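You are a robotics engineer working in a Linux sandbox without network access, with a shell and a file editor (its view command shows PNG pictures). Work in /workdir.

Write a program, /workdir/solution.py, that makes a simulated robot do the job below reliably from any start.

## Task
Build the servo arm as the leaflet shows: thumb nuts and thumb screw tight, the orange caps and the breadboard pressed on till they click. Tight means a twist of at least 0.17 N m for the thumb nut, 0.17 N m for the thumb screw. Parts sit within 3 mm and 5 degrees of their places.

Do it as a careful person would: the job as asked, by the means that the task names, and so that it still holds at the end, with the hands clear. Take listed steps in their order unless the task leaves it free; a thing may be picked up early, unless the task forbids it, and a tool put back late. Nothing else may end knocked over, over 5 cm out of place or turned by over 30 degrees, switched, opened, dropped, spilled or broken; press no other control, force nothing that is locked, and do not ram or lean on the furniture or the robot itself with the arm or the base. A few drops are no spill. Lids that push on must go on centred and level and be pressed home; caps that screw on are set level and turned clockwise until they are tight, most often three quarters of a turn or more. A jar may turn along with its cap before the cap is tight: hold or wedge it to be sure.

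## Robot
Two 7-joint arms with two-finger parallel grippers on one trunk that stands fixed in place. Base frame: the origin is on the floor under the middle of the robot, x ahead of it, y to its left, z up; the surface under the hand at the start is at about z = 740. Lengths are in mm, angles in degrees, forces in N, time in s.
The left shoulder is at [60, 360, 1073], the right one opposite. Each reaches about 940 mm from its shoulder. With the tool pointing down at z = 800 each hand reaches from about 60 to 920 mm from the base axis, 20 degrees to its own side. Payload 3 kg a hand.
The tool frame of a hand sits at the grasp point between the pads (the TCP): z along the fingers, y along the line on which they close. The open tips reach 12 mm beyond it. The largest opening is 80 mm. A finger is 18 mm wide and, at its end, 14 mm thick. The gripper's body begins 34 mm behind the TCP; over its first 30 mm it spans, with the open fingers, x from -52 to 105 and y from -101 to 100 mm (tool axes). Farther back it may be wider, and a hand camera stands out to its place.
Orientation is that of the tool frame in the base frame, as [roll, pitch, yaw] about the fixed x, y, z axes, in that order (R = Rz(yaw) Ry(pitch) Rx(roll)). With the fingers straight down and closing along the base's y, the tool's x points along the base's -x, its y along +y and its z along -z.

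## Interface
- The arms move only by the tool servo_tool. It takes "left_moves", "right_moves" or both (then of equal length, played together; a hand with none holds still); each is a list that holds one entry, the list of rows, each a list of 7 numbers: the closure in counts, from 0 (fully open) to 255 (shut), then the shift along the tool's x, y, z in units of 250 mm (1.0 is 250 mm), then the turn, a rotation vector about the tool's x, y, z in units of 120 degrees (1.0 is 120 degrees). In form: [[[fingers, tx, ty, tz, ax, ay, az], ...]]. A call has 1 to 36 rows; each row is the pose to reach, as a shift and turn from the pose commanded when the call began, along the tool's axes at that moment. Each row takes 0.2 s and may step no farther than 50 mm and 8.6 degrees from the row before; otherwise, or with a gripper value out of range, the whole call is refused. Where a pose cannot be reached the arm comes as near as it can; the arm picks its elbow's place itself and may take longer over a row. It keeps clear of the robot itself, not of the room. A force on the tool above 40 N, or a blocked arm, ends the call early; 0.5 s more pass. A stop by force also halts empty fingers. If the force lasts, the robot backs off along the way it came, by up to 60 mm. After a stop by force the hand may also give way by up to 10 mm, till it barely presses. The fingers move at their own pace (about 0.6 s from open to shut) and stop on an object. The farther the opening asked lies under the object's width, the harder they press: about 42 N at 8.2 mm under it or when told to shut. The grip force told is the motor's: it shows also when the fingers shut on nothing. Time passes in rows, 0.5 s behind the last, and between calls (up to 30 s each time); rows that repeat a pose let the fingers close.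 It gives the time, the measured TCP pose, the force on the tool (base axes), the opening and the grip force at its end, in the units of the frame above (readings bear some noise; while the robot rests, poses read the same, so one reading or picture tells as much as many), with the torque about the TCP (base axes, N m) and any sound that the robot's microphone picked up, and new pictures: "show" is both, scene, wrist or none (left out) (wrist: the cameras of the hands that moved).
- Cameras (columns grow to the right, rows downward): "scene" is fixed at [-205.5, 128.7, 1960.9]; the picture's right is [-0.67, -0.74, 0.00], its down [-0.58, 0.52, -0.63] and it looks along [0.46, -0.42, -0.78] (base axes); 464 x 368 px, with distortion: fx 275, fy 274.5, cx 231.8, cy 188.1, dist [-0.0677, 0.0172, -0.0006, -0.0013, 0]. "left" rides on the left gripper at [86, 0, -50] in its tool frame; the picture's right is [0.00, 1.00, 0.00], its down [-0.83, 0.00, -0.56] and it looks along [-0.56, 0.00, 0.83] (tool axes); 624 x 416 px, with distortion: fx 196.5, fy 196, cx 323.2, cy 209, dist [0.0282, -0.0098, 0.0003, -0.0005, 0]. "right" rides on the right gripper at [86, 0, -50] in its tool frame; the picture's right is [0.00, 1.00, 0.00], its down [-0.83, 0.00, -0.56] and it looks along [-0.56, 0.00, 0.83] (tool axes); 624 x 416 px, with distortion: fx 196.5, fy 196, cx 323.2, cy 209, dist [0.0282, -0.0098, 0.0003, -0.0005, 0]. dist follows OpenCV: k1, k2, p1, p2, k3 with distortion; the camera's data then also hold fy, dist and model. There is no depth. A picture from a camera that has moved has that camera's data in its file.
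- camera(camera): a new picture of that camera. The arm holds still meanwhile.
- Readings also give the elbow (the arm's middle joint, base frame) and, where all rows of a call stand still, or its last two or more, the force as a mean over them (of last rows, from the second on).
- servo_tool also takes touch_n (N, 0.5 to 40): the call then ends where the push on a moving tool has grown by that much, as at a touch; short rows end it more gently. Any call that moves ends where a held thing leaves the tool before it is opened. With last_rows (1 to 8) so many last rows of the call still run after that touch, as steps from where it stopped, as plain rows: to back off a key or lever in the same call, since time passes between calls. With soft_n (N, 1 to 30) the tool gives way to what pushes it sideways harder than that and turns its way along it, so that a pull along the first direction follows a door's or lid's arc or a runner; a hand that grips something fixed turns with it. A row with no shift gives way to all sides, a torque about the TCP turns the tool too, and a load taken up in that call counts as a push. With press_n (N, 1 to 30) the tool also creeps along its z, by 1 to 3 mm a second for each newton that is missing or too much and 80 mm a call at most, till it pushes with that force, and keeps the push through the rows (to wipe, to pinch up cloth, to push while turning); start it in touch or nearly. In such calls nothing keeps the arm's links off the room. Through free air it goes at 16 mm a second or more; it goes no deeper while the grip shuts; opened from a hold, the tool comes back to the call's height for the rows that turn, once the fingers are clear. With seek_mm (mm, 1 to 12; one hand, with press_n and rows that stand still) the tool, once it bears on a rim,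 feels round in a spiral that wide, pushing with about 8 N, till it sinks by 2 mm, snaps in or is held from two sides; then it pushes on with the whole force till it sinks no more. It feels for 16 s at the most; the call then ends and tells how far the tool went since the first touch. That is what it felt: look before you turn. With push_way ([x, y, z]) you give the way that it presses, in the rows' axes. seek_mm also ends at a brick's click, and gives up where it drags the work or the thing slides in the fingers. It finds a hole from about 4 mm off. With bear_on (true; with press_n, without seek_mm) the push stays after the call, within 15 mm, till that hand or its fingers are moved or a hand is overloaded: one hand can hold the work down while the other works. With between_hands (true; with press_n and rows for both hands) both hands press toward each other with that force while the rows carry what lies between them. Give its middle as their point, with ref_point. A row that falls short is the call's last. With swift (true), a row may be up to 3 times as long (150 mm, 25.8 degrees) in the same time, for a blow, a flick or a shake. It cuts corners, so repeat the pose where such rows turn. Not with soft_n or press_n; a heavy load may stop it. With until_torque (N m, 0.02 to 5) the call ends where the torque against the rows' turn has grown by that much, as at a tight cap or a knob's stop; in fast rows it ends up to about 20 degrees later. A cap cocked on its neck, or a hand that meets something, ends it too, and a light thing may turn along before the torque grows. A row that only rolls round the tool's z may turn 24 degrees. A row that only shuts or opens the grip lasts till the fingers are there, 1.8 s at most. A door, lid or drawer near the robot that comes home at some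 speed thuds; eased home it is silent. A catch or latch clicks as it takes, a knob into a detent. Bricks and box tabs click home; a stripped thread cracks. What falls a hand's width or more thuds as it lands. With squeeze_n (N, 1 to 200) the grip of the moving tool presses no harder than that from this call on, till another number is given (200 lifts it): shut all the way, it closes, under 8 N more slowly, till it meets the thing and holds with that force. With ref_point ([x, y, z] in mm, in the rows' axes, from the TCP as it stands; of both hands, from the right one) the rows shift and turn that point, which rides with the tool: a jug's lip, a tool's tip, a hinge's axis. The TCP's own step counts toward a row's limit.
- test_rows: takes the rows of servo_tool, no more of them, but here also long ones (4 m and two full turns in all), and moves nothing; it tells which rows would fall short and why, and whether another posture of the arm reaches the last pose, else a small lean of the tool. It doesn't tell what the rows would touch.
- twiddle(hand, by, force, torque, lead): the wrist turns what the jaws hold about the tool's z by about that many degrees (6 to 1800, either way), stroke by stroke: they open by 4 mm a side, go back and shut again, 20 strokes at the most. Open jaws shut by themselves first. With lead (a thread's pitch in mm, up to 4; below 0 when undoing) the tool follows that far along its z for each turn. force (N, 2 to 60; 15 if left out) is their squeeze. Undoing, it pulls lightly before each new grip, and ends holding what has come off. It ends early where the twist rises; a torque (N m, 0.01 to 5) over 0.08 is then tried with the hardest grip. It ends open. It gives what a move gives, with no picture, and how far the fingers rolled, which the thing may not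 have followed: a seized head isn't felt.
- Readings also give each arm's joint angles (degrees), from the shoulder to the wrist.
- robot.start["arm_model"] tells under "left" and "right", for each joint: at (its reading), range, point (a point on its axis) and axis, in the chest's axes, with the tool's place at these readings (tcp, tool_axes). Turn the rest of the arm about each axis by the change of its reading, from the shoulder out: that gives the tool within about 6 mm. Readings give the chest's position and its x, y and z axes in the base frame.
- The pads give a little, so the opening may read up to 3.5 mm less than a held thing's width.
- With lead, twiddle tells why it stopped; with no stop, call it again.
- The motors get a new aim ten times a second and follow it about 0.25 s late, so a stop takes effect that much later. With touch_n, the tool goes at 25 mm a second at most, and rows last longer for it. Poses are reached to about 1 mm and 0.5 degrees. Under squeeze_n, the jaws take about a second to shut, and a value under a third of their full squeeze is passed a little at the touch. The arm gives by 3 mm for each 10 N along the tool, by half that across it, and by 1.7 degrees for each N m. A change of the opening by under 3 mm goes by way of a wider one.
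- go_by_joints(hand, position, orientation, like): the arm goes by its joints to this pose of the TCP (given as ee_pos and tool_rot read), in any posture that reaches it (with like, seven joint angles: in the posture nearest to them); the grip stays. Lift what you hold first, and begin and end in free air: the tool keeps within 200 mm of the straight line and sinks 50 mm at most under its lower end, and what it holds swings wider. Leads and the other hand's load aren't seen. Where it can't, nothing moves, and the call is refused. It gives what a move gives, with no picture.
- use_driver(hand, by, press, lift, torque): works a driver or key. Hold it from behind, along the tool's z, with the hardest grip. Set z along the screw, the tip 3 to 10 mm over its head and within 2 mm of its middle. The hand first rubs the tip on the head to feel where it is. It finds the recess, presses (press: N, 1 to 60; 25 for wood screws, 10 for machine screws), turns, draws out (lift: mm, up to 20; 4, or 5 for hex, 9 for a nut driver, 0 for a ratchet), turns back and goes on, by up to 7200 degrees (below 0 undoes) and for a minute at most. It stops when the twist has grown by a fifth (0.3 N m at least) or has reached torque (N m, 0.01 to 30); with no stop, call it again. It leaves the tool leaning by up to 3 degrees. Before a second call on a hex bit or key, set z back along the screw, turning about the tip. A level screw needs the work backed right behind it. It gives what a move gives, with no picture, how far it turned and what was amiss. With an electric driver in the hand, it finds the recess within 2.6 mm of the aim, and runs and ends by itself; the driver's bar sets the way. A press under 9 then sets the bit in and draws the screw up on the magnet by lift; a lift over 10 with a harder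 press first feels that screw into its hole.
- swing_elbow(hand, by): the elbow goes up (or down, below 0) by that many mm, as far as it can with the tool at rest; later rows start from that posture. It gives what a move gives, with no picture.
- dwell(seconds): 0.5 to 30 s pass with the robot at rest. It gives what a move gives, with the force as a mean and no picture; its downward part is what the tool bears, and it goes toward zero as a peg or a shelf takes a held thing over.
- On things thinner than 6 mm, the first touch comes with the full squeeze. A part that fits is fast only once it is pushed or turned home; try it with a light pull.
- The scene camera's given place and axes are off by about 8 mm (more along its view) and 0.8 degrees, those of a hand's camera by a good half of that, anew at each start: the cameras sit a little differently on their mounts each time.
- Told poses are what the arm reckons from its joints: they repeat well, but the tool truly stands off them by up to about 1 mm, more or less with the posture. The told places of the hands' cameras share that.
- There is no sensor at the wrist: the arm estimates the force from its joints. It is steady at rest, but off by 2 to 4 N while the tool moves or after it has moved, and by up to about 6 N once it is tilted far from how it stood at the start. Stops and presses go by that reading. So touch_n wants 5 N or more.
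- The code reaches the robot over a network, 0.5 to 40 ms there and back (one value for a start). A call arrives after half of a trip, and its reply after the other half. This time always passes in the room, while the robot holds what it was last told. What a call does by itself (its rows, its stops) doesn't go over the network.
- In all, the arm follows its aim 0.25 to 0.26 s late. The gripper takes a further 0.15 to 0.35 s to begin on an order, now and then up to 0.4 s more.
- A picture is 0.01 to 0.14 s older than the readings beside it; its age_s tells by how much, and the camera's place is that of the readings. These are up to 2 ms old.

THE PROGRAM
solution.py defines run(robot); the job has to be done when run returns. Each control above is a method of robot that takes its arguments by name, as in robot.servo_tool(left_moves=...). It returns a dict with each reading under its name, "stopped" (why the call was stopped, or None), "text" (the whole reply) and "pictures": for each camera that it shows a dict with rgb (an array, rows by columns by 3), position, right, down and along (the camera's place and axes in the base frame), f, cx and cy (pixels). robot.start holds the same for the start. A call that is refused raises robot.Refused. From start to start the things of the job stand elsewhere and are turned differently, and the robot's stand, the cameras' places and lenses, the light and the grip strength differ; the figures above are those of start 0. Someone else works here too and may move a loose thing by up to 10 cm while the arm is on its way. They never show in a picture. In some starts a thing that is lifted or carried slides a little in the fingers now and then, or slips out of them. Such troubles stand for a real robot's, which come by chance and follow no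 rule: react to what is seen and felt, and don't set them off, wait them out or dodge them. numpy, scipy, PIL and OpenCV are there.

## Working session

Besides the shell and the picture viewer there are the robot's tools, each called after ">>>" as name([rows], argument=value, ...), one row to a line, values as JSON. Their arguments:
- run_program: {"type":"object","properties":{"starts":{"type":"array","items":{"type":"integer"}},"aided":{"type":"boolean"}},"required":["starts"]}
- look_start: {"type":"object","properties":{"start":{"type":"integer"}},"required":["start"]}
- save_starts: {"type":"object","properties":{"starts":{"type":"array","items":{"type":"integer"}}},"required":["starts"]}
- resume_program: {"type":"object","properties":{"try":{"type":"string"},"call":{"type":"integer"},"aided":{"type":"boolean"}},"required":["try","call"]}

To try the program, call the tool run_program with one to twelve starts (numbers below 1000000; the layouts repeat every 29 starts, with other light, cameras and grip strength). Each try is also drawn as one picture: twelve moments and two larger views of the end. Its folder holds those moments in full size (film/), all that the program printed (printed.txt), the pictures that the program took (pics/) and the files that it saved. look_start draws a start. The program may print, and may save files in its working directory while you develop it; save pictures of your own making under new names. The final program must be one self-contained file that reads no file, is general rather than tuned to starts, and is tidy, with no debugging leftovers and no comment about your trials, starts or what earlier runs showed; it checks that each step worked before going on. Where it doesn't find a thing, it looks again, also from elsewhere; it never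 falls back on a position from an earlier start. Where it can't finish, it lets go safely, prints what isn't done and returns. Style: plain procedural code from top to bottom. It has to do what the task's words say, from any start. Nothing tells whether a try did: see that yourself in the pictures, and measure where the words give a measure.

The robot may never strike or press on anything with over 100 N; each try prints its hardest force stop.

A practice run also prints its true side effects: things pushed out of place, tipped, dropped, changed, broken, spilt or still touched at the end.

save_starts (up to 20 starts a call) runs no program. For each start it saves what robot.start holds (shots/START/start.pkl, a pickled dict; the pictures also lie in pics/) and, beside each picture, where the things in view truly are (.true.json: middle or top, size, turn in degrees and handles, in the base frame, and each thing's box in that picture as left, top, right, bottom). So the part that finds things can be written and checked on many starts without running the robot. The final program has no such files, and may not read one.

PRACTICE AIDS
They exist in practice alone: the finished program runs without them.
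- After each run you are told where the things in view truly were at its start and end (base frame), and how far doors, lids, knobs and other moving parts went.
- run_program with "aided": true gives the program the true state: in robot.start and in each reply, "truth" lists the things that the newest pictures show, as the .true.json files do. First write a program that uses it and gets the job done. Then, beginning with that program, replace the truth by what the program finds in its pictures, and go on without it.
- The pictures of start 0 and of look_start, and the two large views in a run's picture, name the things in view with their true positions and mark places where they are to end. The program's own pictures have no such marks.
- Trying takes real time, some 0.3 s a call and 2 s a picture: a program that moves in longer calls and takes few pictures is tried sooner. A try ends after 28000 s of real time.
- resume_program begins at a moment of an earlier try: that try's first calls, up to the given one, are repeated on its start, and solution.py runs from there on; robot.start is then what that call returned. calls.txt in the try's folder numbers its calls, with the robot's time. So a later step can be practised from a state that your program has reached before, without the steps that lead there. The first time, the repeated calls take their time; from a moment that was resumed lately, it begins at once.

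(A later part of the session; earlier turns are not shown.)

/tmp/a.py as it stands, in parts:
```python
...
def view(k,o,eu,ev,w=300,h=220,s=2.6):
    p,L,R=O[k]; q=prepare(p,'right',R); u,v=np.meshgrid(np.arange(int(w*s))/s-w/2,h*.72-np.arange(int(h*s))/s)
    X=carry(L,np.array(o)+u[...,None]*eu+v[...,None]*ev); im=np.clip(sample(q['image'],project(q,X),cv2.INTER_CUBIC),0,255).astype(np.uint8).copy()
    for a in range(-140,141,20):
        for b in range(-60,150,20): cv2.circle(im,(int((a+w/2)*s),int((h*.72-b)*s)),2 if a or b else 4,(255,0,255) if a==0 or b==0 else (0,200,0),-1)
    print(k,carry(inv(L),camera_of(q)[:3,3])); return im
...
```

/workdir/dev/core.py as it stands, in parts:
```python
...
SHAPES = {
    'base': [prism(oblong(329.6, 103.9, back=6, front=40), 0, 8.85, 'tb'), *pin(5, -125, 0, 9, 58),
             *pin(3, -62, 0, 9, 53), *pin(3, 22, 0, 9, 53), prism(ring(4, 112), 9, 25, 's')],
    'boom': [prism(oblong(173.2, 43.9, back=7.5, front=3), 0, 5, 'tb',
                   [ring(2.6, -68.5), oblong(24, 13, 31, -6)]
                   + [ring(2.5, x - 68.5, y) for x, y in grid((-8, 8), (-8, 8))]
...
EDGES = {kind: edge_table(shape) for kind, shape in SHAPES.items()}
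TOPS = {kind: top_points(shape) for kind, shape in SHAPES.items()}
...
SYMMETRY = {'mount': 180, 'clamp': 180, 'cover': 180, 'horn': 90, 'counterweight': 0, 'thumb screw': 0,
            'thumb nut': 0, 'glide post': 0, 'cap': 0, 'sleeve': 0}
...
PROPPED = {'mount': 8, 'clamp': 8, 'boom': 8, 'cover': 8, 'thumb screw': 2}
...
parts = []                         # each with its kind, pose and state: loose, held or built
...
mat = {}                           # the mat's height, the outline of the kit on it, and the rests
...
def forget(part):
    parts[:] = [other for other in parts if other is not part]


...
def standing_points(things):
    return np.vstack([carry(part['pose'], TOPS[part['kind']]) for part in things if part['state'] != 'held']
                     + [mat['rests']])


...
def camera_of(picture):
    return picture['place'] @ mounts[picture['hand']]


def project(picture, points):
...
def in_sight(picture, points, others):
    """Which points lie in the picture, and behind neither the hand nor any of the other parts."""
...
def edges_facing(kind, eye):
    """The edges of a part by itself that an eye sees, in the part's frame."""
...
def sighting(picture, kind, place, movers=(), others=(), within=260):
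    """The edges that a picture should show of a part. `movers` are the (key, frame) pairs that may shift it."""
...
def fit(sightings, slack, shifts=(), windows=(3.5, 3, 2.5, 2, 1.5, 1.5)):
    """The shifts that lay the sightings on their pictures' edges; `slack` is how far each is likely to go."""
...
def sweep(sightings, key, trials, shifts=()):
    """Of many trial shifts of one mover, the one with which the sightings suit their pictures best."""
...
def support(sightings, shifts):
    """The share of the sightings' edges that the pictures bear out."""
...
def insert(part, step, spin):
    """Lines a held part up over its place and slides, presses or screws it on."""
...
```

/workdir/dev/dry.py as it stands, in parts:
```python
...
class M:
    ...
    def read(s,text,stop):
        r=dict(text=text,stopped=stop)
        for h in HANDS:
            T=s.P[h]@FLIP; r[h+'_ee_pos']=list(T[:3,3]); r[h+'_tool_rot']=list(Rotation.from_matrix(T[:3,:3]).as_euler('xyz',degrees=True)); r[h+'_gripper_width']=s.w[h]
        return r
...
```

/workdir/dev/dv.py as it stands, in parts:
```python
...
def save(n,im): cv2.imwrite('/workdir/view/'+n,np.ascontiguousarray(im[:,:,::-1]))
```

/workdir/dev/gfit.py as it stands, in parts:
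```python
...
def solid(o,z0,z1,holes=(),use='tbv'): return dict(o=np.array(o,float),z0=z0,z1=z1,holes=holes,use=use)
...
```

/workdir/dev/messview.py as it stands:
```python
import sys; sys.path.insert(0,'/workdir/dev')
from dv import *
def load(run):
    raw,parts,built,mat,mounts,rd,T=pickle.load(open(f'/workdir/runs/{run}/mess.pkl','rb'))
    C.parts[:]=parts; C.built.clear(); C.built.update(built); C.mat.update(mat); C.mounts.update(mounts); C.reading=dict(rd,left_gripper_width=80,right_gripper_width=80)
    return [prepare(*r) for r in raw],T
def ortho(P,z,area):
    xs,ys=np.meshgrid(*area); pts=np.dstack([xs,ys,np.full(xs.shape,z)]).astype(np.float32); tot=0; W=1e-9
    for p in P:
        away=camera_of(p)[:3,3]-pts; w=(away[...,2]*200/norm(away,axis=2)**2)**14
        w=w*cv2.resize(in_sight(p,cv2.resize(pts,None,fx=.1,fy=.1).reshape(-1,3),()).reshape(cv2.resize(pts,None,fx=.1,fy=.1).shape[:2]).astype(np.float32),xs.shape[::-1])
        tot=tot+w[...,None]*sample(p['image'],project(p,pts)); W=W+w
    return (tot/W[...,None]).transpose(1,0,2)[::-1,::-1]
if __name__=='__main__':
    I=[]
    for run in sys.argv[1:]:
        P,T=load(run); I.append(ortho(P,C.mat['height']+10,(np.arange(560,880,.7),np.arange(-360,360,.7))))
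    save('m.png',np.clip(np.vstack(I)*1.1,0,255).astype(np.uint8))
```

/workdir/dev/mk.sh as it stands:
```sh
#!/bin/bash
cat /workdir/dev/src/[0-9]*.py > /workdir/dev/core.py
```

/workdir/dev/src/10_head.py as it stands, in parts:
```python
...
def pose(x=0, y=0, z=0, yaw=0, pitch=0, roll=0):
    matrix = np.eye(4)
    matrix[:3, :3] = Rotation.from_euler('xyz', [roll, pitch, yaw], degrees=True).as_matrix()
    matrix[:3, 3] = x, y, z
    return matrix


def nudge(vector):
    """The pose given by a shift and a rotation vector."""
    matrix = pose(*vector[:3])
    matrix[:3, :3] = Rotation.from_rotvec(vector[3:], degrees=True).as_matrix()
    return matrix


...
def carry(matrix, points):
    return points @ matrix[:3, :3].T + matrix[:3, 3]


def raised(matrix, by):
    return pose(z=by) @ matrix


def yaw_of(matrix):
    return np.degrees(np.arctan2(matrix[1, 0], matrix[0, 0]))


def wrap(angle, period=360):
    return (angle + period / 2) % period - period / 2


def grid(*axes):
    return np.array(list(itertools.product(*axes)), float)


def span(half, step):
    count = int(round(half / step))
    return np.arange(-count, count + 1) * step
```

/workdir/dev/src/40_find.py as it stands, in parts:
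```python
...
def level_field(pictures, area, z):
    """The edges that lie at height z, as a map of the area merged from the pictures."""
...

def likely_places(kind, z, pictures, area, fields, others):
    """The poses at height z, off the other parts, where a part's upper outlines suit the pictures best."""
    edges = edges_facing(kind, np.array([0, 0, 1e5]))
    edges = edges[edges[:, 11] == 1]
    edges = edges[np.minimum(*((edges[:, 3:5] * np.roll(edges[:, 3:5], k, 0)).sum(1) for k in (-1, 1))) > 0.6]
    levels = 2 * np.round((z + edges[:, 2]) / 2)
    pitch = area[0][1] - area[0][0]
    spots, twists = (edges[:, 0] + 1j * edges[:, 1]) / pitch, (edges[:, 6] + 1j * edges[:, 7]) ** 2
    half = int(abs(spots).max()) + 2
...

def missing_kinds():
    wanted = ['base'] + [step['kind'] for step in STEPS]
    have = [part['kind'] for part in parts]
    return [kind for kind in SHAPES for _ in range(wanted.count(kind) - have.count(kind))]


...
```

View /workdir/view/m.png

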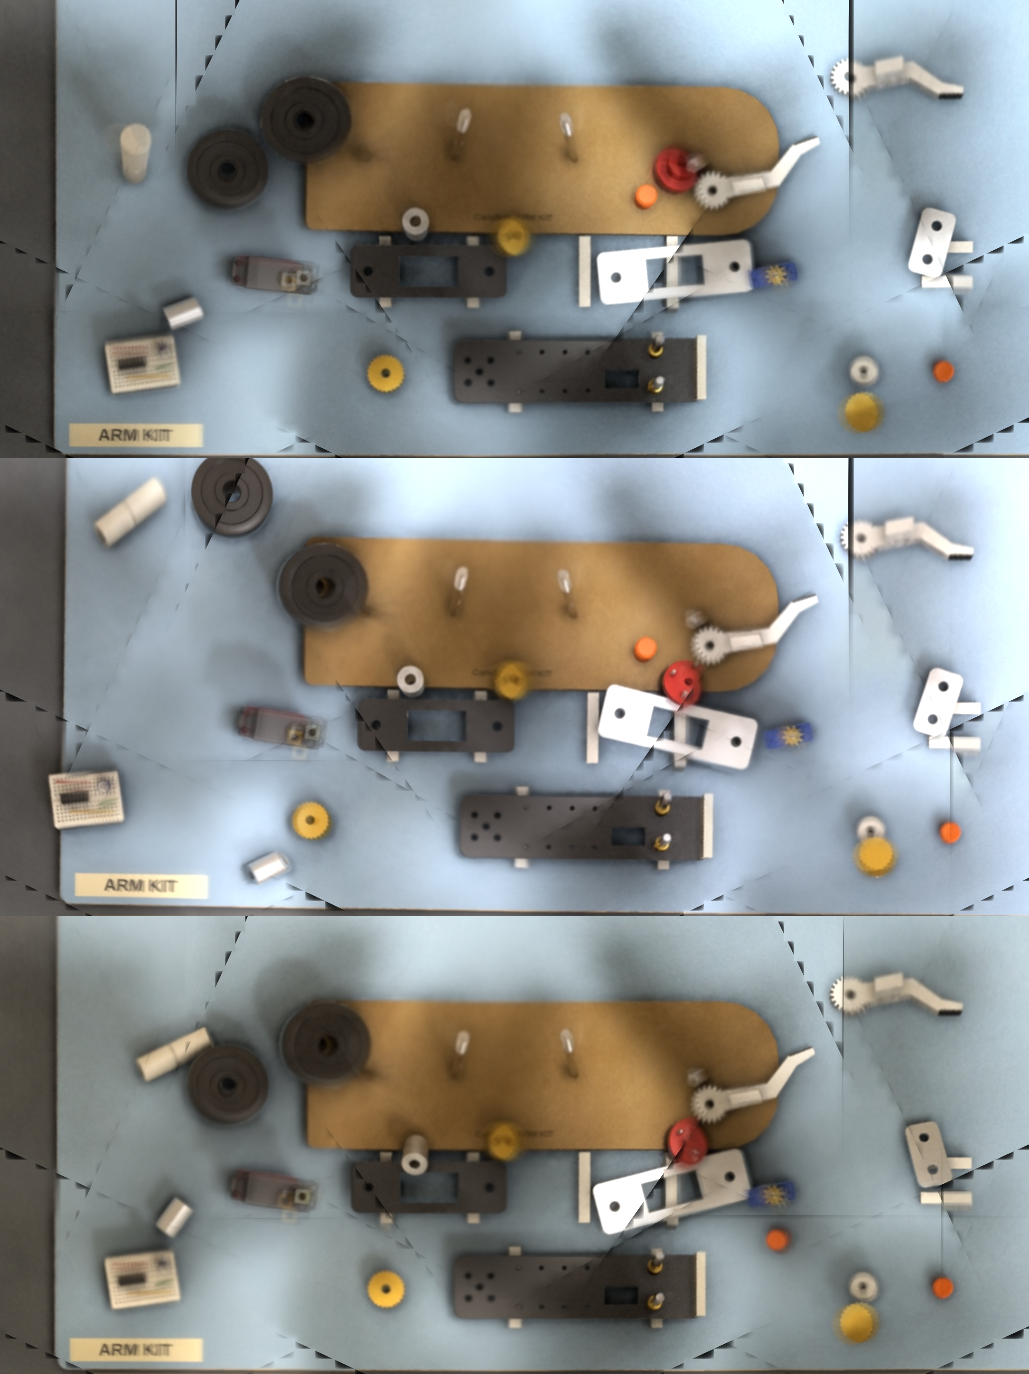

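```bash
cd /workdir && python3 - <<'E'
import sys; sys.path.insert(0,'dev')
from messview import *
for run in ('030_start12','030_start17','030_start25'):
    P,T=load(run); print(run, C.mat['height'])
    seen=set()
    for p in C.parts:
        if p.get('fell'):
            nm={'cap':' cap'}.get(p['kind'],p['kind']); c=[t for t in T if nm in t['name']][::-1]
            t=min(c,key=lambda t:norm(np.array(t['centre'][:2])-p['pose'][:2,3])) if c else None
            print('  ',p['kind'],p['pose'][:2,3].round(),t and (t['centre'],t['yaw'],t['tilt'],t['foot_top_z'],t['size']))
E
grep -h 'NOPICK cap' -B6 runs/030_start25/log.txt | cut -c1-200; grep -h 'NOPICK bread' -B3 runs/030_start25/log.txt | cut -c1-200
```

```text
030_start12 749.0468554740074
   clamp [ 690. -113.] ([690.0, -113.0, 758.0], -85.0, 0, [754.0, 762.0], [108.0, 36.0, 8.0])
   counterweight [793. 143.] ([796.0, 149.0, 767.0], -90.0, 17, [749.0, 785.0], [56.0, 56.0, 20.0])
   right claw finger [ 769. -168.] ([758.0, -173.0, 765.0], -70.0, 0, [758.0, 772.0], [92.0, 23.0, 14.0])
   cover [ 711. -293.] ([710.0, -292.0, 759.0], -105.0, 0, [757.0, 761.0], [24.0, 46.0, 4.0])
   horn [ 715. -116.] ([760.0, -114.0, 766.0], -104.0, 180, [758.0, 775.0], [32.0, 32.0, 17.0])
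   claw servo [ 690. -188.] ([688.0, -183.0, 764.0], -80.0, 0, [749.0, 778.0], [32.0, 12.0, 30.0])
   thumb screw [ 591. -246.] ([620.0, -245.0, 766.0], -90.0, 0, [751.0, 782.0], [25.0, 25.0, 31.0])
   thumb nut [714.   2.] ([712.0, 1.0, 765.0], -93.0, 4, [757.0, 772.0], [25.0, 25.0, 14.0])
   cap [741. -91.] ([688.0, -243.0, 755.0], -90.0, 0, [749.0, 761.0], [14.0, 14.0, 12.0])
   sleeve [720.  68.] ([720.0, 68.0, 770.0], -92.0, 0, [758.0, 782.0], [16.0, 15.0, 24.0])
   sleeve [654. 249.] ([661.0, 232.0, 757.0], -159.0, 90, [747.0, 767.0], [16.0, 15.0, 24.0])
030_start17 749.3643170566006
   clamp [ 691. -115.] ([691.0, -114.0, 759.0], -103.0, 5, [750.0, 767.0], [108.0, 36.0, 8.0])
   counterweight [791. 138.] ([790.0, 138.0, 768.0], -91.0, 0, [758.0, 778.0], [56.0, 56.0, 20.0])
   breadboard [640. 298.] ([641.0, 299.0, 763.0], -83.0, 0, [749.0, 778.0], [47.0, 35.0, 29.0])
   right claw finger [ 768. -170.] ([759.0, -171.0, 765.0], -72.0, 0, [758.0, 772.0], [92.0, 23.0, 14.0])
   cover [ 709. -298.] ([709.0, -296.0, 759.0], -108.0, 0, [757.0, 761.0], [24.0, 46.0, 4.0])
   horn [ 716. -117.] ([720.0, -118.0, 769.0], -70.0, 16, [755.0, 783.0], [32.0, 32.0, 17.0])
   claw servo [ 685. -192.] ([686.0, -193.0, 764.0], -80.0, 0, [749.0, 778.0], [32.0, 12.0, 30.0])
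   thumb screw [ 588. -253.] ([595.0, -254.0, 763.0], -90.0, 26, [743.0, 783.0], [25.0, 25.0, 31.0])
   thumb nut [721.   2.] ([721.0, 2.0, 765.0], -91.0, 0, [758.0, 772.0], [25.0, 25.0, 14.0])
   glide post [778. 257.] ([843.0, 268.0, 757.0], -142.0, 90, [746.0, 768.0], [16.0, 16.0, 53.0])
   cap [744. -91.] ([687.0, -249.0, 755.0], -91.0, 0, [749.0, 761.0], [14.0, 14.0, 12.0])
   sleeve [721.  71.] ([720.0, 71.0, 770.0], -90.0, 0, [758.0, 782.0], [16.0, 15.0, 24.0])
   sleeve [592. 190.] ([593.0, 172.0, 757.0], 26.0, 90, [747.0, 767.0], [16.0, 15.0, 24.0])
030_start25 749.7357083500069
   clamp [ 688. -112.] ([687.0, -111.0, 758.0], -75.0, 0, [754.0, 762.0], [108.0, 36.0, 8.0])
   counterweight [790. 137.] ([790.0, 137.0, 768.0], -90.0, 0, [758.0, 778.0], [56.0, 56.0, 20.0])
   right claw finger [ 769. -168.] ([761.0, -170.0, 765.0], -69.0, 0, [758.0, 772.0], [92.0, 23.0, 14.0])
   cover [ 712. -288.] ([714.0, -290.0, 758.0], -79.0, 17, [749.0, 768.0], [24.0, 46.0, 4.0])
   horn [ 717. -122.] ([720.0, -122.0, 766.0], -72.0, 0, [758.0, 775.0], [32.0, 32.0, 17.0])
   claw servo [ 685. -186.] ([686.0, -181.0, 764.0], -81.0, 0, [749.0, 778.0], [32.0, 12.0, 30.0])
   thumb screw [ 594. -243.] ([620.0, -245.0, 766.0], -90.0, 0, [751.0, 782.0], [25.0, 25.0, 31.0])
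   thumb nut [719.   7.] ([719.0, 7.0, 765.0], -90.0, 0, [758.0, 772.0], [25.0, 25.0, 14.0])
   glide post [773. 268.] ([784.0, 238.0, 757.0], -154.0, 90, [747.0, 766.0], [16.0, 16.0, 53.0])
   sleeve [719.  69.] ([712.0, 69.0, 769.0], -90.0, 39, [755.0, 783.0], [16.0, 15.0, 24.0])
   sleeve [654. 247.] ([669.0, 238.0, 757.0], -126.0, 90, [746.0, 767.0], [16.0, 15.0, 24.0])
FELL counterweight [789.1 137.1] 144
  145 move      l n5 [793.0 135.9 939.3] y-16 e[0.0 0.0 -0.2] 0.0 F[-1.2 0.4 1.7] Tz-0.13 w76.0/0.1 t232 1.4s 
  146 move      l n9 [560.0 430.0 939.3] y-0 e[0.3 -0.9 0.7] 0.0 F[-2.0 0.8 1.7] Tz-0.10 w76.0/0.1 t236 1.9s 
  147 move      r n8 [687.9 -243.7 898.7] y60 e[0.7 0.2 0.2] 0.3 F[-0.1 -1.3 0.0] Tz0.00 w79.9/0.0 t238 1.5s 
  148 move      r n5 [687.9 -243.7 817.6] y60 e[-0.9 0.3 -0.0] 0.3 F[0.6 0.1 1.3] Tz0.05 w79.9/0.0 t239 1.3s 
  LOOK 149 dz0.17 mat749.5 base:92; ?clamp:35; ?cover:14; ?thumb:24; SUB cap 0.12 d[0.0 0.1 0.0] 2.0s
NOPICK cap
  205 fall      r n3 [766.5 -162.2 815.4] y79 e[0.0 0.1 0.0] 0.5 F[0.2 -0.5 1.2] Tz0.08 w26.5/0.1 t313 1.8s 
  206 move      r n3 [766.5 -162.1 855.4] y79 e[0.1 -0.3 -0.7] 0.0 F[0.4 0.8 -1.5] Tz-0.05 w26.5/0.0 t314 1.4s 
FELL right claw finger [769.1 -168.0] 206
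NOPICK breadboard
```

```bash
cd /workdir && python3 - <<'E'
import sys; sys.path.insert(0,'dev')
from messview import *
rows=[]
for run in ('030_start12','030_start17','030_start25'):
    P,T=load(run); c=np.array([600,-247,765.]); 
    ok=[p for p in P if in_sight(p,c[None],()).all()]; ok.sort(key=lambda p:norm(camera_of(p)[:3,3]-c)); I=[]
    for p in ok[:6]:
        q=project(p,c[None])[0]; x,y=int(q.real),int(q.imag); im=cv2.copyMakeBorder(p['image'],40,40,40,40,0)[y:y+80,x:x+80][::-1,::-1]
        I.append(cv2.resize(im,None,fx=3,fy=3,interpolation=cv2.INTER_CUBIC))
    rows.append(np.hstack(I)); print([int(norm(camera_of(p)[:3,3]-c)) for p in ok[:6]])
save('m.png',np.clip(np.vstack(rows),0,255).astype(np.uint8))
E
```

```text
[158, 163, 173, 181, 189, 191]
[161, 166, 177, 184, 192, 192]
[154, 161, 172, 179, 186, 187]
```

View /workdir/view/m.png

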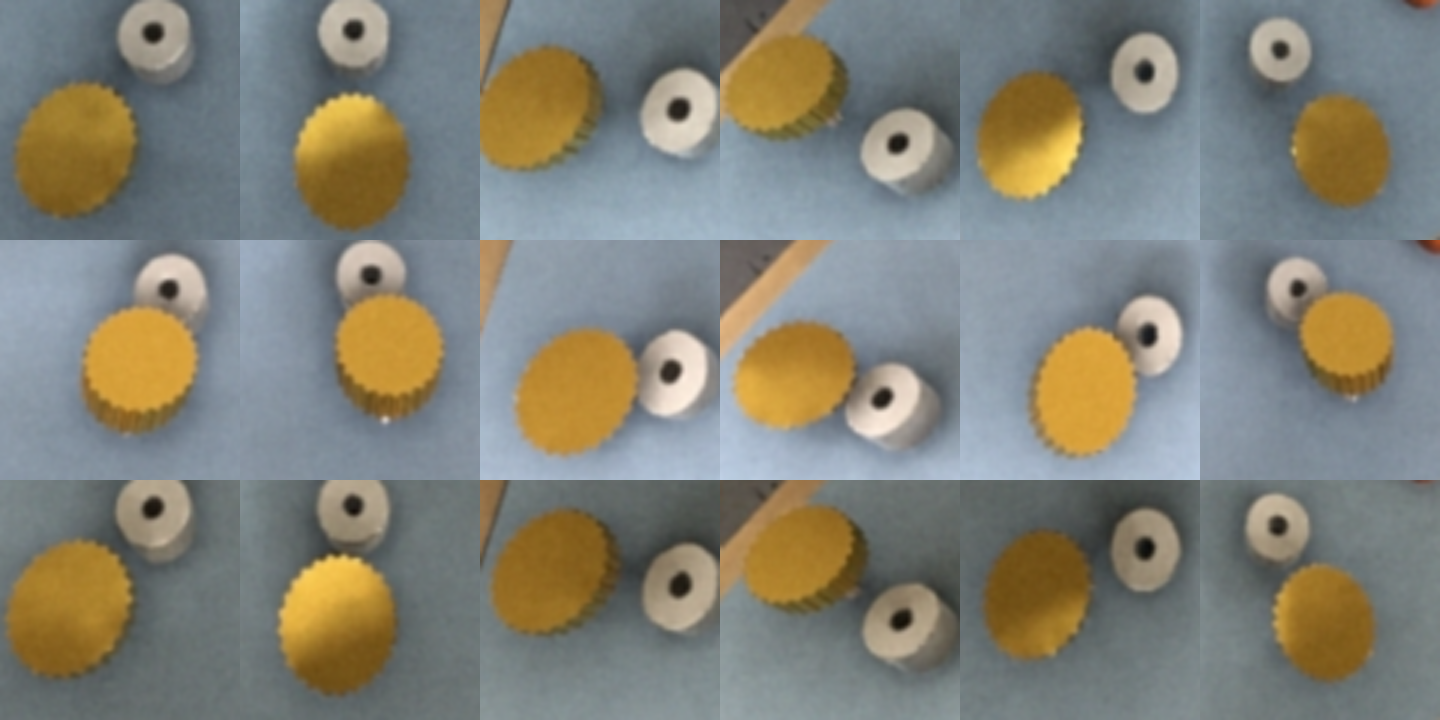

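```bash
cd /workdir && cp -r dev/src dev/src_029 && python3 - <<'E'
p='dev/src/40_find.py'; s=open(p).read()
old=s[s.index("def likely_places("):s.index("def missing_kinds(")]
new='''def likely_places(kind, lie, pictures, area, fields):
    """Where the upper outlines of a part that lies like this suit the pictures best, as (merit, pose) pairs."""
    edges = edges_facing(kind, carry(inv(lie), np.array([0, 0, 1e5])))
    edges = edges[np.minimum(*((edges[:, 3:6] * np.roll(edges[:, 3:6], k, 0)).sum(1) for k in (-1, 1))) > 0.6]
    points, ways = carry(lie, edges[:, :3]), edges[:, 3:6] @ lie[:2, :3].T @ (1, 1j)
    points, ways = points[abs(ways) > 0.6], ways[abs(ways) > 0.6]
    levels = 2 * np.round(points[:, 2] / 2)
    pitch = area[0][1] - area[0][0]
    spots, twists = points[:, :2] @ (1, 1j) / pitch, -(ways / abs(ways)) ** 2
    half = int(abs(spots).max()) + 2
    free = np.ones((len(area[1]), len(area[0])), np.float32)
    for part in parts:
        tops = carry(part['pose'], TOPS[part['kind']])
        if part['state'] != 'held' and np.median(tops[:, 2]) > np.median(levels) - 3:
            cv2.fillConvexPoly(free, cv2.convexHull(((tops[:, :2] - (area[0][0], area[1][0])) / pitch).astype(np.int32)), 0)
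    free = cv2.erode(free, np.ones((3, 3)))[..., None]
    period = (SYMMETRY.get(kind, 360) or 1) if upright(lie) else 360
    found = []
    for yaw in np.arange(0, period, 120 / half):
        turn, merit = np.exp(1j * np.radians(yaw)), 0
        for level in np.unique(levels):
            here = levels == level
            if here.mean() < 0.08:
                continue
            if level not in fields:
                fields[level] = level_field(pictures, area, level)
            stencil = np.zeros((2 * half + 1, 2 * half + 1), np.complex64)
            cells = np.round(spots[here] * turn + half * (1 + 1j))
            np.add.at(stencil, (cells.imag.astype(int), cells.real.astype(int)), twists[here] * turn ** 2)
            padded = cv2.copyMakeBorder(fields[level] * free, half, half, half, half, cv2.BORDER_CONSTANT)
            merit = merit + cv2.matchTemplate(padded, np.dstack([stencil.real, stencil.imag]), cv2.TM_CCORR)
        peaks = (merit == cv2.dilate(merit, np.ones((9, 9)))) & (merit > 0.5 * merit.max())
        found += [(merit[i, j] / len(spots), area[0][j], area[1][i], yaw) for i, j in zip(*np.nonzero(peaks))]
    kept = []
    for merit, x, y, yaw in sorted(found, reverse=True):
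        if all(np.hypot(x - a, y - b) > 8 or abs(wrap(yaw - c, min(period, 180))) > 30 for _, a, b, c in kept):
            kept.append((merit, x, y, yaw))
        if len(kept) == (3 if half > 30 else 10):
            break
    return [(merit, pose(x, y, 0, yaw + flip) @ lie) for merit, x, y, yaw in kept
            for flip in ((0, 180) if period == 360 and upright(lie) else (0,))]


def check_place(kind, place, pictures, others, fallen=False):
    """Fits a part near a pose in the pictures that show it best: how well they bear it out, and its pose."""
    middle = pose(*carry(place, EDGES[kind][:, :3].mean(0)))
    distances = [norm(camera_of(picture)[:3, 3] - middle[:3, 3]) for picture in pictures]
    views = [(sighting(pictures[k], kind, place, [('part', middle)], others, 400), distances[k])
             for k in np.argsort(distances)[:6]]
    views = [seen for seen, _ in sorted(views, key=lambda view: -len(view[0]['points']) / view[1] ** 2)[:4]]
    turn = 5 if SYMMETRY.get(kind, 360) or not upright(place) else 0
    rough = sweep(views, 'part', grid(span(4.5, 1.5), span(4.5, 1.5), span(3 * fallen, 1.5), [0], [0], span(2 * turn, 5)))
    shifts = fit(views, {'part': (3, 3, 0.3 + 3 * fallen, 8 * fallen, 8 * fallen, turn)}, {'part': rough}, (3, 2.5, 2, 1.5))
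    return support(views, shifts), middle @ nudge(shifts['part'] * (1, 1, fallen, 1, 1, 1)) @ inv(middle) @ place


def find(kind, pictures, area, fields, least=0.48):
    """Adds a part of this kind that the pictures show standing on the mat and that is not known yet."""
    for lift in {PROPPED.get(kind, 0): None, 0: None}:
        places = likely_places(kind, pose(z=mat['height'] + lift), pictures, area, fields)
        merit, place = max((check_place(kind, place, pictures, parts) for _, place in places),
                           key=lambda result: result[0], default=(0, None))
        if merit > least:
            parts.append(dict(kind=kind, pose=place, state='loose'))
            return True
    return False


def lies_of(kind):
    """How a part may have landed: upright on anything, aslant over an edge, or on its side."""
    top = standing_points(parts)[:, 2].max()
    yield from (pose(z=z) for z in np.arange(mat['height'], top, 4))
    slant = min(18, 900 / np.ptp(EDGES[kind][:, 0]))
    tilts = ([(pitch, 0) for pitch in (20, 40, 65, 90)] if SYMMETRY.get(kind, 360) < 180
             else [(slant, 0), (-slant, 0), (0, 18), (0, -18)])
    for (pitch, roll), floor in itertools.product(tilts, (0, 7)):
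        lie = pose(pitch=pitch, roll=roll)
        bottom = min(carry(lie, np.insert(solid['outline'], 2, solid['low'], 1))[:, 2].min() for solid in SHAPES[kind])
        yield raised(lie, mat['height'] + floor - bottom)


def find_fallen(kind, pictures, area, fields):
    """Adds a part of this kind that is not known yet, however it lies."""
    places = [found for lie in lies_of(kind) for found in likely_places(kind, lie, pictures, area, fields)]
    results = [check_place(kind, place, pictures, parts, True) for _, place in sorted(places, key=lambda found: -found[0])[:40]]
    results = [check_place(kind, place, pictures, parts, True) for _, place in sorted(results, key=lambda found: -found[0])[:8]]
    merit, place = max(results, key=lambda result: result[0])
    if merit > 0.48:
        parts.append(dict(kind=kind, pose=place, state='loose', fallen=True))
    return results


'''
s=s.replace(old,new); open(p,'w').write(s)
p='dev/src/10_head.py'; s=open(p).read()
s=s.replace('''def wrap(angle''','''def upright(matrix, within=1):
    return matrix[2, 2] > np.cos(np.radians(within))


def wrap(angle''');open(p,'w').write(s)
E
bash dev/mk.sh; cat > dev/messfind.py <<'E'
import sys,time; sys.path.insert(0,'/workdir/dev')
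from messview import *
def cen(kind,place):
    P=np.vstack([np.c_[q['outline'],np.full(len(q['outline']),z)] for q in SHAPES[kind] for z in (q['low'],q['high'])]); return carry(place,(P.min(0)+P.max(0))/2)
def desc(kind,m,p): return f"{m:.2f}@{cen(kind,p).round().astype(int).tolist()}y{yaw_of(p):.0f}t{np.degrees(np.arccos(min(1,p[2,2]))):.0f}"
if __name__=='__main__':
    run=sys.argv[1]; P,T=load(run); P=P[:int(sys.argv[2])]
    fell=[p for p in C.parts if p.get('fell')]
    for p in fell: forget(p)
    area=(np.arange(520,940,1.5),np.arange(-420,420,1.5)); fields={}
    for p in fell:
        if sys.argv[3:] and not any(a in p['kind'] for a in sys.argv[3:]): continue
        t=time.time(); R=find_fallen(p['kind'],P,area,fields); R.sort(key=lambda r:-r[0]); U=[]
        for m,q in R:
            if all(norm(cen(p['kind'],q)-cen(p['kind'],u))>3 or (q[:3,2]@u[:3,2])<.97 for _,u in U): U.append((m,q))
        print(p['kind'],p['pose'][:2,3].round(),*[desc(p['kind'],*u) for u in U[:3]],f'{time.time()-t:.0f}s',flush=True)
E
export OMP_NUM_THREADS=1 OPENBLAS_NUM_THREADS=1; (timeout 560 python3 dev/messfind.py 030_start17 12 > /tmp/r1.txt 2>&1 & timeout 560 python3 dev/messfind.py 030_start25 12 > /tmp/r2.txt 2>&1; wait); cat /tmp/r1.txt /tmp/r2.txt
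```

```text
clamp [ 691. -115.] 0.74@[691, -114, 759]y77t5 0.64@[693, 55, 755]y-91t5 0.60@[692, 54, 760]y89t1 72s
counterweight [791. 138.] 0.86@[852, 197, 760]y-0t0 0.84@[790, 139, 769]y0t0 0.41@[579, 272, 771]y-72t90 38s
breadboard [640. 298.] 0.84@[641, 299, 764]y-83t0 0.64@[640, 298, 765]y97t16 0.58@[637, 297, 770]y-83t14 81s
right claw finger [ 768. -170.] 0.71@[760, -170, 765]y-72t1 86s
cover [ 709. -298.] 0.86@[709, -297, 759]y-108t0 0.59@[633, 297, 769]y6t4 36s
horn [ 716. -117.] 0.69@[720, -118, 769]y23t14 0.45@[559, -38, 762]y154t94 0.44@[560, -9, 762]y-143t93 30s
claw servo [ 685. -192.] 0.49@[648, 312, 765]y-76t23 0.48@[639, 316, 764]y-169t17 0.44@[650, 306, 766]y-83t20 53s
thumb screw [ 588. -253.] 0.85@[595, -254, 763]y-5t26 0.80@[722, 3, 756]y-165t4 50s
thumb nut [721.   2.] 0.87@[722, 2, 765]y-9t1 32s
glide post [778. 257.] 0.71@[844, 270, 757]y-3t92 0.70@[844, 269, 757]y3t88 0.62@[581, 278, 759]y-148t91 35s
cap [744. -91.] 0.93@[744, -91, 765]y-0t1 0.81@[618, -305, 756]y0t1 0.59@[743, -89, 764]y-78t35 17s
clamp [ 688. -112.] 0.75@[687, -111, 758]y104t0 0.47@[690, 60, 761]y90t3 0.43@[580, -16, 761]y-90t6 72s
counterweight [790. 137.] 0.88@[762, 200, 760]y0t1 0.79@[790, 137, 769]y0t0 0.51@[575, 272, 784]y113t89 37s
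right claw finger [ 769. -168.] 0.76@[761, -169, 765]y-69t0 74s
cover [ 712. -288.] 0.80@[714, -290, 758]y-79t17 0.69@[631, 261, 764]y8t5 0.66@[620, 261, 759]y8t7 42s
horn [ 717. -122.] 0.77@[721, -122, 767]y18t0 0.49@[721, -122, 767]y109t18 0.40@[560, -17, 771]y-174t98 36s
claw servo [ 685. -186.] 0.39@[618, 248, 766]y97t16 0.38@[579, 283, 787]y-90t1 0.36@[614, 256, 764]y-81t16 52s
thumb screw [ 594. -243.] 0.82@[595, -244, 765]y-2t2 0.78@[720, 7, 758]y1t1 41s
thumb nut [719.   7.] 0.90@[618, 90, 757]y0t0 0.82@[720, 7, 766]y1t1 27s
glide post [773. 268.] 0.72@[784, 238, 756]y-96t92 0.72@[785, 237, 756]y-92t87 0.55@[576, 282, 759]y167t89 29s
sleeve [719.  69.] 0.70@[669, 238, 757]y-40t91 0.66@[669, 238, 757]y-33t89 0.60@[709, 69, 769]y-155t24 34s
sleeve [654. 247.] 0.75@[669, 238, 757]y-42t89 0.60@[709, 69, 769]y-155t24 0.48@[620, -301, 757]y-0t4 34s
```

```bash
cd /workdir && cat > /tmp/d2.py <<'E'
import sys; sys.path.insert(0,'/workdir/dev')
from messfind import *
for run,tr in (('030_start17',(686,-193,-80)),('030_start25',(686,-181,-81)),('030_start12',(688,-183,-80))):
    P,T=load(run); P=P[:12]
    for p in [p for p in C.parts if p.get('fell')]: forget(p)
    k='claw servo'; h=C.mat['height']
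    print([desc(k,*check_place(k,pose(tr[0],tr[1],h,tr[2]+f),P,C.parts,fl)) for f in (0,180) for fl in (False,True)])
    area=(np.arange(520,940,1.5),np.arange(-420,420,1.5)); fields={}
    print([desc(k,*r) for r in likely_places(k,pose(z=h),P,area,fields)][::2])
E
python3 /tmp/d2.py
```

```text
['0.71@[686, -194, 765]y-80t0', '0.70@[686, -193, 764]y-80t0', '0.50@[686, -194, 765]y100t0', '0.49@[686, -193, 764]y100t0']
['0.41@[754, -166, 765]y-83t0', '0.38@[686, -194, 765]y-83t0', '0.36@[649, 308, 765]y-74t0', '0.33@[826, 278, 765]y-46t0', '0.33@[541, -254, 765]y0t0', '0.32@[637, 304, 765]y-83t0', '0.31@[582, 286, 765]y92t0', '0.31@[580, 254, 765]y92t0', '0.30@[594, 177, 765]y-65t0', '0.30@[842, 256, 765]y129t0']
['0.70@[686, -182, 765]y-81t0', '0.70@[686, -181, 765]y-81t0', '0.50@[686, -181, 765]y99t0', '0.51@[686, -181, 765]y99t1']
['0.38@[636, 268, 765]y-83t0', '0.38@[756, -166, 765]y-74t0', '0.37@[772, 249, 765]y-55t0', '0.36@[667, 240, 765]y-28t0', '0.35@[626, 267, 765]y-92t0', '0.35@[686, -182, 765]y-83t0', '0.35@[787, 226, 765]y120t0', '0.34@[544, -250, 765]y0t0', '0.32@[684, -300, 765]y92t0', '0.32@[577, 288, 765]y92t0']
['0.68@[689, -183, 764]y-80t0', '0.67@[688, -183, 764]y-80t0', '0.48@[688, -183, 764]y100t0', '0.50@[688, -183, 764]y100t1']
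['0.39@[688, -183, 764]y-83t0', '0.38@[752, -166, 764]y102t0', '0.37@[634, 268, 764]y-83t0', '0.35@[540, -34, 764]y92t0', '0.35@[540, 34, 764]y92t0', '0.34@[658, 234, 764]y-65t0', '0.34@[542, -252, 764]y0t0', '0.33@[552, 33, 764]y92t0', '0.33@[625, 268, 764]y102t0', '0.32@[540, 3, 764]y92t0']
```

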